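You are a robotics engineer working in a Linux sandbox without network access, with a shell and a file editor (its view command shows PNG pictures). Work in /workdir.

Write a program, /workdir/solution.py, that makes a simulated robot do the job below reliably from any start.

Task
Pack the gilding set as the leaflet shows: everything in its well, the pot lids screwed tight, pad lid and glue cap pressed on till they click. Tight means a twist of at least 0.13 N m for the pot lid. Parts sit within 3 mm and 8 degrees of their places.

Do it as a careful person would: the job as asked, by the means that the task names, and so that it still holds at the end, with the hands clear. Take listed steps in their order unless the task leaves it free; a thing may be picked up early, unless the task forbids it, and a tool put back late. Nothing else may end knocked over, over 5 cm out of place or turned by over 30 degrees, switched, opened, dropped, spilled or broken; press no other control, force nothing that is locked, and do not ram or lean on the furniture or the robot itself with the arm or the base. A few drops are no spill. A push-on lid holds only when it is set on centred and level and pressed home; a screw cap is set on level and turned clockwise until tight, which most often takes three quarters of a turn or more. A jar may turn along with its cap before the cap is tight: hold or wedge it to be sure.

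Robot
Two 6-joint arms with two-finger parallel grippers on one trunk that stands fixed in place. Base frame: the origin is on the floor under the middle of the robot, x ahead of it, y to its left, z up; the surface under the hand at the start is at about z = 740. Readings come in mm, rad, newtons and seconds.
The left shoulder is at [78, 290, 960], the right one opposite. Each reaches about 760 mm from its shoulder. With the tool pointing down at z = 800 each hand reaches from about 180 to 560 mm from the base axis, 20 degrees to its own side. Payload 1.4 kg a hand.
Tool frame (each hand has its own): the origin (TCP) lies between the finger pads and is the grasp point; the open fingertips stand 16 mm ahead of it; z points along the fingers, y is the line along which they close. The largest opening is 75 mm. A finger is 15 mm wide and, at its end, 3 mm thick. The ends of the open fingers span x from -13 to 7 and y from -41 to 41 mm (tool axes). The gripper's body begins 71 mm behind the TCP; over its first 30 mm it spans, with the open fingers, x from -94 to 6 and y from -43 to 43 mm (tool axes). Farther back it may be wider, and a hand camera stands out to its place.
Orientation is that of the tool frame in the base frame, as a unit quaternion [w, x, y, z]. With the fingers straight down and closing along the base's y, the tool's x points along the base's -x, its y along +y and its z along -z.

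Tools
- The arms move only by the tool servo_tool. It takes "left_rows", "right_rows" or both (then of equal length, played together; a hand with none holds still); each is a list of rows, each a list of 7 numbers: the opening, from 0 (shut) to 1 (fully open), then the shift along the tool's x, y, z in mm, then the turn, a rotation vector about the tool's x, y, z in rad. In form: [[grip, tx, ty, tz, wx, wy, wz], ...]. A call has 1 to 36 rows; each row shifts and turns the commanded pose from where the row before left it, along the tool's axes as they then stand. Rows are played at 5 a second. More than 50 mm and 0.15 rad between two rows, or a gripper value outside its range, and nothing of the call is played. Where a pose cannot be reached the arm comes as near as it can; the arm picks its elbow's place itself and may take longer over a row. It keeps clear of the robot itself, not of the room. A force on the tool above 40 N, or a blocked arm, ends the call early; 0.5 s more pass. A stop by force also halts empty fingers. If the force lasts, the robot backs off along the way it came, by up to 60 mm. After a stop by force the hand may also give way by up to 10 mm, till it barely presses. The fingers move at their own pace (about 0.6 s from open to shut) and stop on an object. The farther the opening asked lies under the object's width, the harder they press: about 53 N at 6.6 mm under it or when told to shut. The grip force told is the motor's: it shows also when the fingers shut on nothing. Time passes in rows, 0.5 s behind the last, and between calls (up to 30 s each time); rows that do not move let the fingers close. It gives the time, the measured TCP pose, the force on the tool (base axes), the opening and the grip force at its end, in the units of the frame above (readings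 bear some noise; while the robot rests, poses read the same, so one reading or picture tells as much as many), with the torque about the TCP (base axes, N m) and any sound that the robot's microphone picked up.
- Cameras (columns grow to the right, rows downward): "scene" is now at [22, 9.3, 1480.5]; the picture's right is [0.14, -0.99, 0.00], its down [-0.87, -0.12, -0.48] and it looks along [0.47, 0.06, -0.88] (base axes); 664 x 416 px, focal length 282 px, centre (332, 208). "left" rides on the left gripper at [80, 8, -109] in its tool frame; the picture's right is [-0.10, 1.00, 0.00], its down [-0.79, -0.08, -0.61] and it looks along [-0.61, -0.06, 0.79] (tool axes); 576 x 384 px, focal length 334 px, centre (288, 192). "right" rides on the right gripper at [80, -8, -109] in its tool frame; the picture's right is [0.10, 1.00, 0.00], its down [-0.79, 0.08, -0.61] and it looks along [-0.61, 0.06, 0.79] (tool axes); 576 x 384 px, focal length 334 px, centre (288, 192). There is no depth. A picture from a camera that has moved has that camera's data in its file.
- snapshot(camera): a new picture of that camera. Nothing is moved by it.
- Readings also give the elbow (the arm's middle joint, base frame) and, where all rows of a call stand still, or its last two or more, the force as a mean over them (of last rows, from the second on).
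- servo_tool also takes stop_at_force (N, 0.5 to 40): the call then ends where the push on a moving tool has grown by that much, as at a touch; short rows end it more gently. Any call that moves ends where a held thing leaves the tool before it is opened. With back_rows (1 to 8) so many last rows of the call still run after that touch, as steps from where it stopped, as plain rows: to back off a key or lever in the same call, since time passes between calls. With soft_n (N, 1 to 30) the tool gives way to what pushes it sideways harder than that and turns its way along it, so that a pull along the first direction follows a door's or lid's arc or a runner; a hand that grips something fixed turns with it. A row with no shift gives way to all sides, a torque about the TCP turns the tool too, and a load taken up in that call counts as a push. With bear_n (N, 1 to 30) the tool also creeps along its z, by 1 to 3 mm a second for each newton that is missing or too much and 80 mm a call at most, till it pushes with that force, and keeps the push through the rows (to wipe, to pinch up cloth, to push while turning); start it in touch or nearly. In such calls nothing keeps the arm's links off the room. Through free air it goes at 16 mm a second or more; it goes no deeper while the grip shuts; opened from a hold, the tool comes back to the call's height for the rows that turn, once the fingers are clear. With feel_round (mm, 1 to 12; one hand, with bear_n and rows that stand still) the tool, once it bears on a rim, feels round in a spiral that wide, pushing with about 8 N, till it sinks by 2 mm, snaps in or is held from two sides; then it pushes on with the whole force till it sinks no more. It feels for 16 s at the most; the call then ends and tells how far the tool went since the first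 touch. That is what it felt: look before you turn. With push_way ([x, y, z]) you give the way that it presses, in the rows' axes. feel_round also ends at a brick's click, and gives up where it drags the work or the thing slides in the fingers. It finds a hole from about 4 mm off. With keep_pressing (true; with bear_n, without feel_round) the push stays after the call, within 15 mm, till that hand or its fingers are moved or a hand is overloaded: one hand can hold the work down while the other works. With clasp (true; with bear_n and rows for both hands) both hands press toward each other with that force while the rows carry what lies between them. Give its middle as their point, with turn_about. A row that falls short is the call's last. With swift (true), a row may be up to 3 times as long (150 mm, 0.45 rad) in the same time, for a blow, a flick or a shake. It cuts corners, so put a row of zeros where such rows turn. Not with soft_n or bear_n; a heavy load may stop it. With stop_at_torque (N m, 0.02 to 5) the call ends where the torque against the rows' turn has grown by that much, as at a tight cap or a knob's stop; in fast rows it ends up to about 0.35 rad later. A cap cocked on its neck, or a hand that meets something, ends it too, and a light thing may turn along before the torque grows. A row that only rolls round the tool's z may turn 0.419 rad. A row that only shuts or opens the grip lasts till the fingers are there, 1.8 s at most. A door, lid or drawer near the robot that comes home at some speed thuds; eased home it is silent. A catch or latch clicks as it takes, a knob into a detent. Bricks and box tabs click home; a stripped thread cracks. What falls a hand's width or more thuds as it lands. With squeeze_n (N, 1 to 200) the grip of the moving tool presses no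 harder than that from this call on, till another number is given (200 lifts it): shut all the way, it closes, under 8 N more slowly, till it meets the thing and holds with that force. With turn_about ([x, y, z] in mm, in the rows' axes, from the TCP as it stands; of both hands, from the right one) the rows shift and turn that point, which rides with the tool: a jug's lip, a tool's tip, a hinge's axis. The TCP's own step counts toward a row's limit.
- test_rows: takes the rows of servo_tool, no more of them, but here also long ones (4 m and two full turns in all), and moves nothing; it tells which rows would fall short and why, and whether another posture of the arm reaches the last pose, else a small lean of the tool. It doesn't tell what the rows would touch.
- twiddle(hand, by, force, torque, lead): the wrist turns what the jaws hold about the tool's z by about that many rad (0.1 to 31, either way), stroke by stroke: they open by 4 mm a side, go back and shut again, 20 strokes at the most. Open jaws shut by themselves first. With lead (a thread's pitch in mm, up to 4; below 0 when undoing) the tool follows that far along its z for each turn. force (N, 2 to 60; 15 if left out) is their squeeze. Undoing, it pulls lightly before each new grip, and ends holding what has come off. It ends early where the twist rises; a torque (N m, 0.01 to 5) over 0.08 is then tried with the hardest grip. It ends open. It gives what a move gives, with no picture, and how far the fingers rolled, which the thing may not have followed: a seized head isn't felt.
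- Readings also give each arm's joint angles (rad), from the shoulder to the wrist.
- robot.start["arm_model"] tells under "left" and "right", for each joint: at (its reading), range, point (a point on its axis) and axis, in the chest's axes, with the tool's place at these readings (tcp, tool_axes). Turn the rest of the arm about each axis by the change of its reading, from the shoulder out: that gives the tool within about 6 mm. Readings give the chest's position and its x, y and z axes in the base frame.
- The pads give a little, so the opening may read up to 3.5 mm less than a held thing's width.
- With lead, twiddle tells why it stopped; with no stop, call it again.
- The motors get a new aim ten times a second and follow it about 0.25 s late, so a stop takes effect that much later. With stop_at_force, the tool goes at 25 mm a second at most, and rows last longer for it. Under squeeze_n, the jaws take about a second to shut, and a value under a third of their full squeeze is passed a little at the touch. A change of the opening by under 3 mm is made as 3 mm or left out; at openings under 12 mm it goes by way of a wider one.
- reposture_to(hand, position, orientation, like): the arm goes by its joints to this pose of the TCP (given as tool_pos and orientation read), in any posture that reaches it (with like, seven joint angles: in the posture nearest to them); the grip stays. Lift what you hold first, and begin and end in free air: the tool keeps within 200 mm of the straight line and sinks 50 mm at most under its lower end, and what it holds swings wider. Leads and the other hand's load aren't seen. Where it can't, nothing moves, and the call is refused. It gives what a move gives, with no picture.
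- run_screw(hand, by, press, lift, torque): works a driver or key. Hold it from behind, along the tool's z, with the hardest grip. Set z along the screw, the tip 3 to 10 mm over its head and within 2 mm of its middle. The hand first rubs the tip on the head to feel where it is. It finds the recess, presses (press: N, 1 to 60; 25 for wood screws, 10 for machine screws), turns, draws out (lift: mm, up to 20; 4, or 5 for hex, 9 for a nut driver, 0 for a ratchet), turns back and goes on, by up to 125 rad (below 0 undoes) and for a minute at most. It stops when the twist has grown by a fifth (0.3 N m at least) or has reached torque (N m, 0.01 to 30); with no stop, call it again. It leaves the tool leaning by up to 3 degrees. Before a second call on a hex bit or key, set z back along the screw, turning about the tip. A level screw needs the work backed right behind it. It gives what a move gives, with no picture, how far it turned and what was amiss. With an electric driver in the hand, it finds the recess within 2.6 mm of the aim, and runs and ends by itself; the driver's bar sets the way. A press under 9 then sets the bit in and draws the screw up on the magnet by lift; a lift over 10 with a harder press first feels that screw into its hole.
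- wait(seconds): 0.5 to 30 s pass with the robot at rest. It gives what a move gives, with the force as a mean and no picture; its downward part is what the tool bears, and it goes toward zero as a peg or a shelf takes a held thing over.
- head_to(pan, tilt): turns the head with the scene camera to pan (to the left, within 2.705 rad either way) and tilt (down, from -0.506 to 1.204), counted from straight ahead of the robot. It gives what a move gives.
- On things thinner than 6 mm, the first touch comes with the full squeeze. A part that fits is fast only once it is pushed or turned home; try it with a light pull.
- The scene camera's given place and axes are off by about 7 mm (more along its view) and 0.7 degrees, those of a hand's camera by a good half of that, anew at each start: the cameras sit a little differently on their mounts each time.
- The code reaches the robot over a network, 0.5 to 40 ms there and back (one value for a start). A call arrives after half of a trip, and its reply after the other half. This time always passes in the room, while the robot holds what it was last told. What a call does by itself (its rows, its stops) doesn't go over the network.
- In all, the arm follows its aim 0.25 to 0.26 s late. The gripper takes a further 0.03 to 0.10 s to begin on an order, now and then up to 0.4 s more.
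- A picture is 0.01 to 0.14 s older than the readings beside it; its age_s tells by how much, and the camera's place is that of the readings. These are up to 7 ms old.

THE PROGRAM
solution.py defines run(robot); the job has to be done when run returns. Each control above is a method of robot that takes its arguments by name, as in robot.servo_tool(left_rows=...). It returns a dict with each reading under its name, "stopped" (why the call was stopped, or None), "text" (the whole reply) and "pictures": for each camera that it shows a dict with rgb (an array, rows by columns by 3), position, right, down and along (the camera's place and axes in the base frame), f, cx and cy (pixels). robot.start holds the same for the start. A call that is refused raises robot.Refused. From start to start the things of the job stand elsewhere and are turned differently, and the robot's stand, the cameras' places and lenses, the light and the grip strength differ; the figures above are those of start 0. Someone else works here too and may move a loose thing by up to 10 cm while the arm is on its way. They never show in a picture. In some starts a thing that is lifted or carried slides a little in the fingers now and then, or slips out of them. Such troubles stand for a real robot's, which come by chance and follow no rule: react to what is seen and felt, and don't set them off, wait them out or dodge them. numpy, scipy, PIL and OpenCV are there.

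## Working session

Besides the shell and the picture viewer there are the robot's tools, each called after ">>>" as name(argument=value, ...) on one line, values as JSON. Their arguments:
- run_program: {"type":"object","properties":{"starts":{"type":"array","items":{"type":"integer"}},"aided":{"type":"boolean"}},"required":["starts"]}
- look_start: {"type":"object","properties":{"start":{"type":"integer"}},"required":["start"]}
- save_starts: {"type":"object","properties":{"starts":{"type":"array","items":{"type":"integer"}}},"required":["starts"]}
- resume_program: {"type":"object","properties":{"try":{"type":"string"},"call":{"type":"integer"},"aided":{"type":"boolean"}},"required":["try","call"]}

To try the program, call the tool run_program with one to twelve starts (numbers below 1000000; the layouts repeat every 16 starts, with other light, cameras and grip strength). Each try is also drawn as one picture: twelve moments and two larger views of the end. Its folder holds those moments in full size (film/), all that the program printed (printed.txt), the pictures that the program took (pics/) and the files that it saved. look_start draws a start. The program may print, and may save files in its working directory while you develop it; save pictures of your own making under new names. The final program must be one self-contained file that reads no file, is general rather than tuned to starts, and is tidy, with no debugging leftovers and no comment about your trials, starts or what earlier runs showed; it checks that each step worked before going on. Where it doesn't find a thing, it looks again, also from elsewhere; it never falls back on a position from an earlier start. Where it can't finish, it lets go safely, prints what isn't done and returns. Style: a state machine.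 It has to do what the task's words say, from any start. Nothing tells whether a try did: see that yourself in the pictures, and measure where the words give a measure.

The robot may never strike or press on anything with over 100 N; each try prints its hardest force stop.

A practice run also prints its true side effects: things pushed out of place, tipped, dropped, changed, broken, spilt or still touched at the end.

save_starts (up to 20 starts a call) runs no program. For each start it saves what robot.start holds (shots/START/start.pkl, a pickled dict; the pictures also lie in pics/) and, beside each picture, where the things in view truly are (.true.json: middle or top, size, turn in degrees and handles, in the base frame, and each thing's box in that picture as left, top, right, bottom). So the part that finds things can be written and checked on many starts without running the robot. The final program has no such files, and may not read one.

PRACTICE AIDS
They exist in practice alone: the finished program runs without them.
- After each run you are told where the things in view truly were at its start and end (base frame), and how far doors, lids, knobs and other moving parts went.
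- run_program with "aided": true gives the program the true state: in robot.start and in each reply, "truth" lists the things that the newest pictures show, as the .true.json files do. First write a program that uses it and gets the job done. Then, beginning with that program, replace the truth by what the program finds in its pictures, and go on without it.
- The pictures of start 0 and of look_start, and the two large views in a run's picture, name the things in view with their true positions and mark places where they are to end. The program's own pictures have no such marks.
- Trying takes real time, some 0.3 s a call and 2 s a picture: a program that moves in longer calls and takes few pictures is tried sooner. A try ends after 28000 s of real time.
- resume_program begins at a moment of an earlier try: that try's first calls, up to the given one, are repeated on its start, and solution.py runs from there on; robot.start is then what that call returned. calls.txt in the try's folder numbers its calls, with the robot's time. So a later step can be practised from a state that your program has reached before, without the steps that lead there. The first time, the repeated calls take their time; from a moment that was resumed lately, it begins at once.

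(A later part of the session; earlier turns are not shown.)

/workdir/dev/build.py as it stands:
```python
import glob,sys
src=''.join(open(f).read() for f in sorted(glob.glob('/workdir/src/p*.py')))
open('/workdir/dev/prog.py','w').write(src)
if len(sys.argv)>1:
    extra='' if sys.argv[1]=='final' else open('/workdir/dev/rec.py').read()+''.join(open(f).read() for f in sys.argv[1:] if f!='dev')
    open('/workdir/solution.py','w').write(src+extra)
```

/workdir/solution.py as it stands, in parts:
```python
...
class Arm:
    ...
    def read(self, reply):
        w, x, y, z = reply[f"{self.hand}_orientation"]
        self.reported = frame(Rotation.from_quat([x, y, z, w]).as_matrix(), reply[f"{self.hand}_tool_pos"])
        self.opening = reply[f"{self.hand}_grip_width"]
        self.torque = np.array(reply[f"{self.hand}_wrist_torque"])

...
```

```bash
cd /workdir/runs/043_start342; sed -n 362,530p log.txt | grep -v "     push" | cut -c1-200; echo; sed -n 150,200p ../043_start343/log.txt | cut -c1-190
```

```text
  [681 1151.9] servo_tool {'squeeze_n': 25} STOP: None | heard: snap
CHECK [685] t1159 real1313 pad lid onto the pad
   sits pad lid v686 drift [ 0.3 -1.4  0.5 -0.1  0.1  0.1] True [r0.99 e12.3 [ 0.8 -0.9  0.1] 0] [r0.99 e12.3 [ 0.8 -2.6  1.3] 0] [r0.50 e4.4 [0.4 1.8 2.9] 3] [r0.58 e5.5 [ 0.9 -1.8 11.2] 0] est-true 
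CHOOSE [686] t1159 real1314 pad lid onto the pad
INSPECT [686] t1159 real1314 star into its well
   again star v688 drift [-0.1  1.8 -1.3  0.2  0.   0.2] r1.20 moved 0 est-true [-0.6 -1.4  0.1] tilt 0/0 yaw 109/109
   plan right final True w 24/39 pitch 30 z 42 to [415.7 103.4 756. ] margins 7.1 6.3
PICK [688] t1167 real1320 star into its well
   keep star v690 drift [ 0.3  1.2 -0.4  0.1 -0.1 -0. ] True r1.15 est-true [-0.1 -1.5  0.4] tilt 1/0 yaw 109/109
   keep star v693 drift [ 0.3  2.7 -0.   0.1 -0.1  0.2] True r1.09 est-true [ 0.1 -1.5  0.5] tilt 1/0 yaw 109/109
   gripped 23.4 off plan [-0.4  0.  -0.3 -0.  -0.1 -0. ]
   watch star v700 drift [ 0.5  2.1 -0.1  0.1 -0.1  0.1] s0.72 n83 moved [-0.1 -0.  -0.2 -0.1 -0.2  0.2] est-true [ 0.1 -2.5  0.1] tilt 1/0 yaw 108/108
INSERT [700] t1179 real1332 star into its well
   watch star v702 drift [ 1.1 -1.3  0.4  0.1  0.  -0.1] s0.68 n78 moved [ 0.  -0.1  0.  -0.1 -0.   0.1] est-true [0.8 0.8 0.5] tilt 0/1 yaw -91/-90
   watch star v704 drift [ 0.8 -0.9 -0.2  0.   0.1 -0. ] s0.83 n95 moved [ 1.9  0.1 -3.1  0.  -0.1 -0.1] est-true [ 0.5 -2.   2.1] tilt 8/8 yaw -90/-90
   watch star v706 drift [ 1.1 -0.9  0.5  0.1  0.  -0. ] s0.85 n97 moved [ 0.   0.  -0.   0.  -0.1 -0. ] est-true [-0.3 -2.2  1.8] tilt 8/8 yaw -90/-90
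   watch star v714 drift [ 1.5 -1.3 -0.3  0.   0.1 -0.2] s0.61 n70 moved [ 0.  -0.1 -0.1  0.  -0.2 -0.1] est-true [ 0.8 -2.1  1.2] tilt 1/1 yaw -91/-90
   watch star v715 drift [ 1.6 -1.3 -0.3  0.   0.2 -0.2] s0.68 n78 moved [-0.1  0.  -0.1  0.  -0.1 -0. ] est-true [ 0.8 -2.   1.4] tilt 1/1 yaw -90/-90
   watch star v717 drift [ 0.3 -0.6 -0.2  0.   0.2 -0.1] s0.61 n70 moved [ 0.2  0.1  0.1 -0.   0.   0.1] est-true [ 0.5 -2.8  1.2] tilt 8/8 yaw -90/-90
   watch star v719 drift [ 0.5 -0.6  0.1  0.1  0.1 -0. ] s0.60 n69 moved [-0. -0. -0.  0.  0.  0.] est-true [ 0.7 -2.1  1. ] tilt 8/8 yaw -91/-90
   watch star v731 drift [ 0.8 -1.  -0.2  0.1  0.1 -0.1] s0.69 n79 moved [-0.1 -0.  -0.1 -0.  -0.   0. ] est-true [-0.1 -2.   1.3] tilt 1/1 yaw -90/-90
   watch star v732 drift [ 0.8 -1.  -0.2  0.1  0.1 -0.1] s0.66 n74 moved [ 0.4  0.1  0.2  0.1 -0.1 -0.1] est-true [-0.1 -5.5  3.3] tilt 1/1 yaw -90/-90
   watch star v734 drift [ 1.3 -1.4  0.1  0.   0.1 -0.2] s0.56 n63 moved [-0.3  0.  -0.1 -0.  -0.1  0. ] est-true [-0.2 -6.   3.4] tilt 8/7 yaw -90/-90
   watch star v736 drift [ 1.  -1.4  0.1  0.   0.1 -0.2] s0.53 n60 moved [ 0.1  0.1  0.1  0.  -0.1  0. ] est-true [-0.2 -5.7  2.7] tilt 9/8 yaw -90/-89
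   watch star v746 drift [ 0.9 -1.4 -0.2  0.   0.1 -0.2] s0.69 n78 moved [-0.1 -0.   0.  -0.  -0.1  0. ] est-true [ 0.3 -5.2  3.5] tilt 1/2 yaw -90/-89
   watch star v747 drift [ 0.8 -1.4 -0.2 -0.   0.1 -0.2] s0.68 n77 moved [ 0.9 -0.  -2.8 -0.1  0.1  0.1] est-true [ 0.3 -2.6  1.9] tilt 1/2 yaw -90/-89
   watch star v749 drift [ 0.7 -1.2 -0.1  0.  -0.  -0. ] s0.82 n93 moved [-0.  -0.  -0.  -0.1  0.2  0.2] est-true [ 0.1 -3.1  1.6] tilt 9/9 yaw -90/-90
   watch star v751 drift [ 0.5 -0.9  0.1  0.1 -0.  -0. ] s0.83 n94 moved [ 0.  -0.  -0.  -0.1  0.1  0.1] est-true [-0.  -3.   1.5] tilt 9/9 yaw -90/-90
   watch star v763 drift [ 1.  -1.5 -0.1  0.1  0.1 -0.2] s0.70 n79 moved [ 0.  -0.  -0.1 -0.   0.2 -0. ] est-true [-0.2 -2.7  1.6] tilt 0/1 yaw -90/-90
!! INSERT: the star does not go in
RECOVER [763] t1288 real1563 star into its well
   watch star v767 drift [ 0.3  2.7 -0.2  0.1 -0.1  0.2] s0.76 n86 moved [ 0.2 -0.   0.2  0.1  0.  -0.2] est-true [-1.3  2.2  3.3] tilt 1/2 yaw 109/110
   watch star v769 drift [ 0.4  2.8 -0.   0.1 -0.1  0.2] s0.76 n85 moved [ 0.   0.1  0.   0.   0.1 -0.2] est-true [-1.8  2.2  2.9] tilt 1/2 yaw 108/108
CHOOSE [777] t1308 real1582 star into its well
INSPECT [777] t1308 real1582 star into its well
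   again star v779 drift [ 0.6  2.4 -0.2  0.1 -0.1  0.2] r1.06 moved 2 est-true [-1.8  0.9  3.6] tilt 0/0 yaw 108/108
   plan right final True w 24/39 pitch 30 z 33 to [415.7 103.4 756. ] margins 7.0 6.5
PICK [779] t1310 real1584 star into its well
   keep star v781 drift [ 0.4  1.7 -0.4  0.1 -0.1  0.1] True r1.15 est-true [-1.5  1.6  3. ] tilt 1/0 yaw 109/108
   keep star v784 drift [ 0.4  1.9 -0.1  0.1 -0.1  0.1] True r0.61 est-true [-1.7  1.9  2.3] tilt 0/0 yaw 109/108
   gripped 23.4 off plan [ 0.6 -0.  -1.1  0.   0.9 -0. ]
   watch star v787 drift [ 0.8  2.2 -0.3  0.1 -0.1  0.1] s0.64 n68 moved [-0.   0.  -0.1  0.   0.  -0.1] est-true [-1.2  1.2  1.9] tilt 0/0 yaw 109/108
INSERT [787] t1319 real1593 star into its well
   watch star v789 drift [ 1.  -1.6 -0.2  0.   0.  -0.2] s0.52 n54 moved [-0.1 -0.1 -0.1 -0.   0.   0.1] est-true [ 0.1 -3.2  1.5] tilt 0/0 yaw -91/-91
   watch star v791 drift [ 0.6 -0.8  0.2  0.1  0.  -0.1] s0.51 n54 moved [ 0.1  0.1  0.1 -0.  -0.   0.1] est-true [-0.3 -2.5  1.8] tilt 8/8 yaw -90/-90
   watch star v793 drift [ 0.2 -0.4  0.1  0.1  0.  -0. ] s0.57 n60 moved [ 0. -0.  0.  0. -0. -0.] est-true [-0.7 -3.2  1.6] tilt 8/8 yaw -90/-90
   watch star v805 drift [ 0.8 -1.2 -0.4  0.   0.1 -0.2] s0.59 n62 moved [ 0.   0.1 -0.1 -0.   0.1  0.1] est-true [-0.1 -2.7  1.4] tilt 1/1 yaw -90/-90
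   watch star v806 drift [ 0.8 -1.2 -0.4  0.   0.1 -0.2] s0.59 n62 moved [-0.  -0.  -0.  -0.   0.   0.1] est-true [-0.1 -2.7  1.5] tilt 1/1 yaw -91/-90
   watch star v808 drift [ 0.2 -0.3 -0.1  0.1  0.1 -0.1] s0.48 n50 moved [ 0.  -0.1  0.  -0.   0.   0.1] est-true [-0.2 -3.2  1. ] tilt 8/8 yaw -91/-90
   watch star v810 drift [ 0.3 -0.4  0.   0.1  0.1 -0.1] s0.49 n52 moved [ 0.1  0.   0.1  0.   0.  -0. ] est-true [-0.  -3.2  1.3] tilt 8/8 yaw -91/-90
   watch star v820 drift [ 0.4 -1.4 -0.7 -0.   0.1 -0.2] s0.57 n59 moved [-0.1 -0.  -0.1  0.   0.1 -0.1] est-true [-0.6 -2.7  1.5] tilt 1/1 yaw -90/-90
   watch star v821 drift [ 0.3 -1.2 -0.3  0.   0.  -0.2] s0.45 n46 moved [-0.3 -0.2 -0.2  0.  -0.  -0.1] est-true [-0.3 -6.   3.9] tilt 0/1 yaw -90/-90
   watch star v823 drift [ 0.7 -1.2 -0.4  0.   0.1 -0.3] s0.44 n45 moved [ 0.2  0.2  0.1  0.   0.  -0.1] est-true [-0.6 -7.   3.6] tilt 9/9 yaw -89/-89
   watch star v825 drift [ 0.7 -0.9  0.   0.1  0.1 -0.3] s0.44 n44 moved [ 0.1 -0.   0.1  0.  -0.  -0.1] est-true [-0.6 -6.   2.6] tilt 8/8 yaw -90/-89
   watch star v838 drift [ 0.4 -1.6 -0.1  0.   0.1 -0.3] s0.52 n54 moved [ 0.1  0.1  0.1  0.  -0.1 -0. ] est-true [-0.6 -6.4  3.5] tilt 0/1 yaw -90/-90
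   watch star v839 drift [ 0.4 -1.6 -0.1  0.   0.  -0.2] s0.50 n53 moved [-0.2 -0.  -0.1 -0.  -0.   0.1] est-true [-0.7 -1.3  0.5] tilt 0/1 yaw -90/-90
   watch star v841 drift [-0.3 -0.5 -0.3 -0.   0.  -0.1] s0.41 n43 moved [ 0.1  0.1  0.1 -0.   0.   0.1] est-true [-0.5 -1.8  0.1] tilt 8/8 yaw -90/-90
   watch star v843 drift [-0.2 -0.5 -0.5  0.   0.1 -0.1] s0.44 n47 moved [-0.  -0.  -0.  -0.1  0.   0.2] est-true [-0.3 -1.   0.8] tilt 9/8 yaw -91/-90
   watch star v851 drift [ 0.  -0.6 -0.2  0.   0.1 -0.2] s0.44 n46 moved [ 0.2  0.   0.1 -0.   0.   0. ] est-true [-0.5 -0.7  0.5] tilt 1/1 yaw -90/-90
!! INSERT: the star does not go in
RECOVER [851] t1428 real1790 star into its well
   watch star v855 drift [ 0.6  2.  -0.3  0.1 -0.1  0.1] s0.59 n61 moved [-0.2 -0.1 -0.2  0.   0.  -0.1] est-true [-0.7  0.9  2.2] tilt 1/2 yaw 109/109
   watch star v857 drift [ 0.6  2.  -0.2  0.1 -0.1  0.1] s0.57 n60 moved [ 0.  0.  0. -0.  0.  0.] est-true [-0.9  1.2  2. ] tilt 0/1 yaw 109/109
CHOOSE [865] t1448 real1808 star into its well
INSPECT [865] t1448 real1808 star into its well
   again star v867 drift [ 0.3  1.2 -1.   0.1  0.   0.1] r1.18 moved 1 est-true [-0.9 -0.1  2.1] tilt 0/0 yaw 109/109
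   plan right final True w 24/39 pitch 30 z 42 to [415.7 103.4 756. ] margins 7.1 6.3
PICK [867] t1450 real1810 star into its well
   keep star v869 drift [ 0.1  1.5 -0.5  0.1 -0.1  0. ] True r1.13 est-true [-1.1  0.   1.9] tilt 0/0 yaw 109/109
   keep star v872 drift [ 0.6  2.2 -0.2  0.2 -0.1  0.2] True r1.14 est-true [-1.1  0.2  1.7] tilt 1/0 yaw 109/109
   gripped 23.4 off plan [ 0.1 -0.   0.2 -0.  -0.2 -0. ]
   watch star v878 drift [ 0.4  2.1 -0.3  0.2 -0.1  0.1] s0.85 n101 moved [-0.1  0.  -0.1 -0.1  0.2  0.2] est-true [-0.3 -0.3  0.9] tilt 1/1 yaw 108/108
INSERT [878] t1461 real1819 star into its well
   watch star v880 drift [ 0.4 -1.5 -0.1  0.  -0.1 -0.2] s0.73 n86 moved [ 0.  -0.   0.  -0.1 -0.   0.1] est-true [-1.  -1.3  0.9] tilt 0/1 yaw -91/-90
   watch star v882 drift [ 0.2 -0.8  0.   0.1 -0.2 -0.1] s0.78 n91 moved [ 0.   0.1 -0.  -0.1 -0.   0.1] est-true [-0.7 -1.4  1.1] tilt 8/7 yaw -90/-89
   watch star v884 drift [ 0.1 -0.9 -0.1  0.  -0.1 -0.1] s0.80 n95 moved [ 0.   0.  -0.  -0.1 -0.1  0.1] est-true [-0.7 -1.7  1.3] tilt 8/8 yaw -90/-89
   watch star v894 drift [ 0.6 -1.6 -1.5 -0.1  0.1 -0.2] s0.64 n75 moved [ 0.2 -0.   0.   0.   0.2 -0.1] est-true [-0.8 -1.  -0.4] tilt 1/2 yaw -90/-90
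   watch star v895 drift [ 0.5 -1.3 -0.6 -0.   0.  -0.2] s0.62 n73 moved [ 0.2 -0.   0.1  0.   0.1  0. ] est-true [-0.7 -1.   0. ] tilt 1/2 yaw -90/-90
   watch star v897 drift [ 0.1 -1.3  0.3  0.  -0.1 -0.1] s0.72 n84 moved [-0.6  0.  -0.4 -0.1 -0.1  0.2] est-true [-0.7 -1.   0.3] tilt 8/10 yaw -90/-89
   watch star v899 drift [ 0.1 -1.2  0.1  0.  -0.  -0.1] s0.73 n85 moved [-0.  -0.  -0.  -0.1 -0.   0.1] est-true [-0.6 -0.7  0.5] tilt 8/11 yaw -90/-89
CHECK [906] t1507 real1887 star into its well
   sits star v907 drift [ 0.2 -1.4  0.   0.  -0.  -0. ] True [r0.76 e6.8 [-0.5  0.5  0.1] 0] [r1.17 e13.0 [-0.6 -2.8  2.8] 1] [r0.63 e5.2 [-0.7 -1.8  5.4] 4] [r0.49 e4.7 [-0.2 -1.4 11.7] 2] est-true [

     push [314] [-0.  -0.  -0.7] err [ 0.5 -1.7  3.8  0.1 -0.2  0.2] F [ 4.2 -0.9  0.9] T [ 0.01  0.05 -0.01] w 36.4
     push [315] [-0.  -0.  -2.5] err [-0.1 -1.6  2.4  0.1  0.   0.2] F [-3.1  1.3  2.5] T [ 0.03 -0.04  0.  ] w 36.4
     push [316] [-0.  -0.  -0.4] err [ 0.4 -1.2  3.6  0.3  0.   0.3] F [-2.6  1.9  0. ] T [-0.01 -0.01 -0.02] w 36.4
SCREW [318] t569 real611 lid onto the gold pot
     turn [325] 3 err [-1.3 -0.5 -4.8  0.8 -0.4  0.4] F [-3.   2.   2.2] T [0.04 0.02 0.03] w 36.7
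     turn [326] 3 err [-0.5  0.2 -4.2  0.6 -0.5  0.6] F [ 7.5 -3.5  0.6] T [0.03 0.04 0.03] w 36.7
     turn [327] 3 err [-0.5 -0.  -4.7  0.6 -1.   0.6] F [-1.3 -1.3  0.3] T [-0.03 -0.06  0.06] w 36.7
     turn [328] 3 err [ 0.1 -0.8 -4.9  0.9 -0.8  0.4] F [-2.2  0.2  0.9] T [-0.02 -0.02  0.04] w 36.7
     turn [329] 2 err [ 0.5 -1.8 -5.5  0.9 -0.9 -0.1] F [-8.1  2.1  1.6] T [-0.08 -0.03  0.12] w 36.7
     turn [330] 1 err [ 1.2 -0.3  1.1 -0.1 -0.1  0.1] F [4.  0.  1.9] T [-0.05  0.07  0.04] w 36.7
     turn [337] 3 err [-1.6  0.7 -1.4  0.3  0.4  0.3] F [ 0.4 -1.3  2.7] T [0.04 0.   0.05] w 36.3
     turn [338] 3 err [-0.9  0.4 -1.3  0.2  0.7  0.3] F [ 4.3 -1.7  2. ] T [0.01 0.04 0.06] w 36.3
     turn [339] 3 err [-0.4  0.8 -1.5  0.1  0.3  0.6] F [-2.  0.  1.] T [ 0.02 -0.13  0.05] w 36.3
     turn [340] 3 err [ 0.6  0.2 -1.7  0.2 -0.1  0.2] F [-2.4  0.2  0.1] T [ 0.  -0.1  0.1] w 36.3
     turn [341] 2 err [ 1.7 -0.  -1.6 -0.2 -0.3  0.1] F [-3.   0.4  0.8] T [ 0.01 -0.09  0.05] w 36.3
     turn [342] 1 err [0.7 0.1 0.9 0.  0.2 0. ] F [-3.3 -0.1  0.3] T [ 0.   -0.06  0.  ] w 36.3
     turn [350] 3 err [-2.3  0.3 -3.1  0.9  0.2  0.6] F [0.2 0.5 2.6] T [-0.02 -0.03  0.06] w 36.6
     turn [351] 3 err [-1.8  2.  -3.3  0.5  0.5  0.8] F [-2.7  0.7  3.2] T [ 0.   -0.06  0.12] w 36.6
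     turn [352] 3 err [-1.5  1.6 -3.6  0.7 -0.   0.8] F [-3.2  1.   1.7] T [ 0.   -0.08  0.07] w 36.6
     turn [353] 3 err [-0.2  2.2 -3.7  0.8 -0.2  0.8] F [-3.9  0.7  0.6] T [-0.02 -0.04  0.02] w 36.6
     turn [354] 2 err [ 2.   1.1 -3.4  0.9 -0.3  0.4] F [-4.2  0.6  1. ] T [ 0.01 -0.01  0.08] w 36.6
     turn [355] 1 err [ 1.1 -0.1  0.5  0.  -0.1  0.2] F [ 4.  -0.7  2. ] T [-0.01  0.07  0.02] w 36.6
     turn [361] 3 err [-2.9 -0.1 -1.5  0.4  0.1  0.9] F [ 3.7 -2.7  2.6] T [0.04 0.02 0.24] w 36.7
     turn [362] 1 err [-2.5  0.9 -1.9  0.4  0.1  1.2] F [ 1.9 -1.9  3.8] T [0.12 0.06 0.21] w 36.7
     turn [363] 1 err [-1.   0.5 -2.4 -0.2 -0.4  2.3] F [ 1.3 -1.6  1.5] T [0.02 0.08 0.44] w 36.7
     turn [364] 1 err [ 0.6  0.6  1.   0.  -0.3  0.5] F [-4.   0.8 -1.4] T [-0.07 -0.04  0.04] w 36.7
!! SCREW: the lid is not between the fingers
RECOVER [373] t659 real730 lid onto the gold pot
CHOOSE [377] t663 real734 lid onto the gold pot
CHECK_BASE [377] t663 real734 lid onto the gold pot
   sits gold pot v379 drift [-1.  -2.   0.5 -0.2 -0.  -0.2] None [r0.11 e0.5 [ 1.  -0.9  0. ] 0] [r0.19 e1.0 [ 1.2 -1.5 -1.2] 6] [r0.21 e1.3 [ 0.9 -1.   4.3] 4] [r0.30 e2.7 [-1.   0.6 10.8] 
   sits gold pot v381 drift [-0.8  2.7 -1.1  0.1 -0.2  0.2] None [r0.14 e0.6 [ 0.8 -0.2 -0. ] 0] [r0.19 e1.1 [ 1.9  1.2 -1.3] 6] [r0.29 e2.2 [ 0.7 -0.6  4.5] 2] [r0.27 e2.2 [-1.  -0.8 10.7] 
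   sits gold pot v383 drift [-0.1 -2.2 -0.1 -0.   0.5 -0.2] None [r0.14 e0.8 [ 0.5 -0.5  0. ] 0] [r0.38 e3.4 [1.  2.9 6.2] 7] [r0.38 e3.5 [1.  3.2 6.5] 7] [r0.33 e3.0 [ 1.4  4.2 11.8] 3] est
   sits gold pot v386 drift [ 1.   0.5 -0.3  0.1 -0.2  0.1] None [r0.16 e0.9 [1.2 1.4 0. ] 0] [r0.18 e1.0 [0.4 0.5 2.3] 1] [r0.26 e1.8 [-0.1 -0.   4.8] 5] [r0.35 e3.2 [ 1.2 -0.2 10.2] 7] est
CHOOSE [386] t690 real751 lid onto the gold pot
INSPECT [386] t690 real751 lid onto the gold pot
   again lid v389 drift [ 0.3 -2.   0.1 -0.1  0.5 -0.2] None est-true [0.1 0.2 1.5] tilt 0/0 yaw -90/-158
   again lid v391 drift [-0.4 -1.2  0.1 -0.  -0.2 -0.2] r0.77 moved 1 est-true [-0.4 -0.4  1.5] tilt 0/0 yaw -90/-158
   again lid v393 drift [ 0.8  0.5 -0.1  0.1 -0.1  0.1] r0.81 moved 1 est-true [ 0.2 -0.9  1.4] tilt 0/0 yaw -90/-158
SCREW [393] t710 real765 lid onto the gold pot
     turn [400] 1 err [-1.4 -1.3 -3.9 -0.1 -0.1  1.5] F [ 4.3 -3.2  1.8] T [0.03 0.06 0.4 ] w 36.2
     turn [401] 1 err [-0.2  0.3 -0.  -0.2 -0.4  0.5] F [-8.3  4.5 -0.2] T [-0.01  0.02  0.19] w 36.2
     turn [409] 1 err [-0.6  0.  -5.5  0.1 -0.6  2.1] F [ 3.3 -2.9  1.9] T [0.15 0.2  0.49] w 36.2
     turn [410] 1 err [ 0.3  0.7  0.4  0.  -0.3  0.7] F [ 3.1 -1.7  1.4] T [-0.01  0.07  0.11] w 36.2
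CHECK [412] t731 real791 lid onto the gold pot
   sits lid v413 drift [-0.7  1.6 -1.5  0.  -0.4  0. ] True [r0.76 e7.6 [-0.2  0.4  0.1] 0] [r0.76 e7.7 [-0.6  0.1  0.5] 0] [r0.57 e5.0 [0.1 0.7 0.5] 3] [r0.17 e0.8 [-1.4 -0.9 10.5] 11] est-
CHOOSE [413] t731 real792 lid onto the gold pot
INSPECT [413] t731 real792 lid onto the blue pot
   again lid v415 drift [ 0.  -0.1  0.2 -0.1 -0.  -0.1] r0.89 moved 2 est-true [-0.8 -1.1 -0.5] tilt 23/23 yaw -180/129
   tri lid v418 drift [-1.1  1.4 -0.5 -0.2 -0.4 -0.3] [r0.88 [-0.9  0.3  0.5] 23] [r0.91 [ 0.6 -0.6 -0. ] 23] [r0.88 [-0.6  0.6  0. ] 23] est-true [-1.3 -0.4 -0.2] tilt 23/23 yaw -180/129
   plan left final True w 38/53 pitch -30 z 20 to [576.7  73.3 776.5] margins 9.6 3.1
```

```bash
cd /workdir/dev; ./py build.py final; wc /workdir/solution.py; python3 -c "import ast;ast.parse(open('/workdir/solution.py').read())"; grep -n -i -E "open\(|pickle|truth|recorder|imwrite|\.save\(" /workdir/solution.py | head; rm -rf /tmp/src_044; cp -r /workdir/src /tmp/src_044; cp /workdir/solution.py /tmp/solution_044.py
```

```text
  2375  14294 120528 /workdir/solution.py
920:    def in_the_open(self, point, eye):
1036:    return [view.project(spot) for spot in spots if room.in_the_open(spot, view.pose[:3, 3])][:8]
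1077:            if not (wanted(spot) and room.in_the_open(spot, eye)):
1650:        return np.array([point for point in points if self.room.in_the_open(point, point + 500 * UP)])
```

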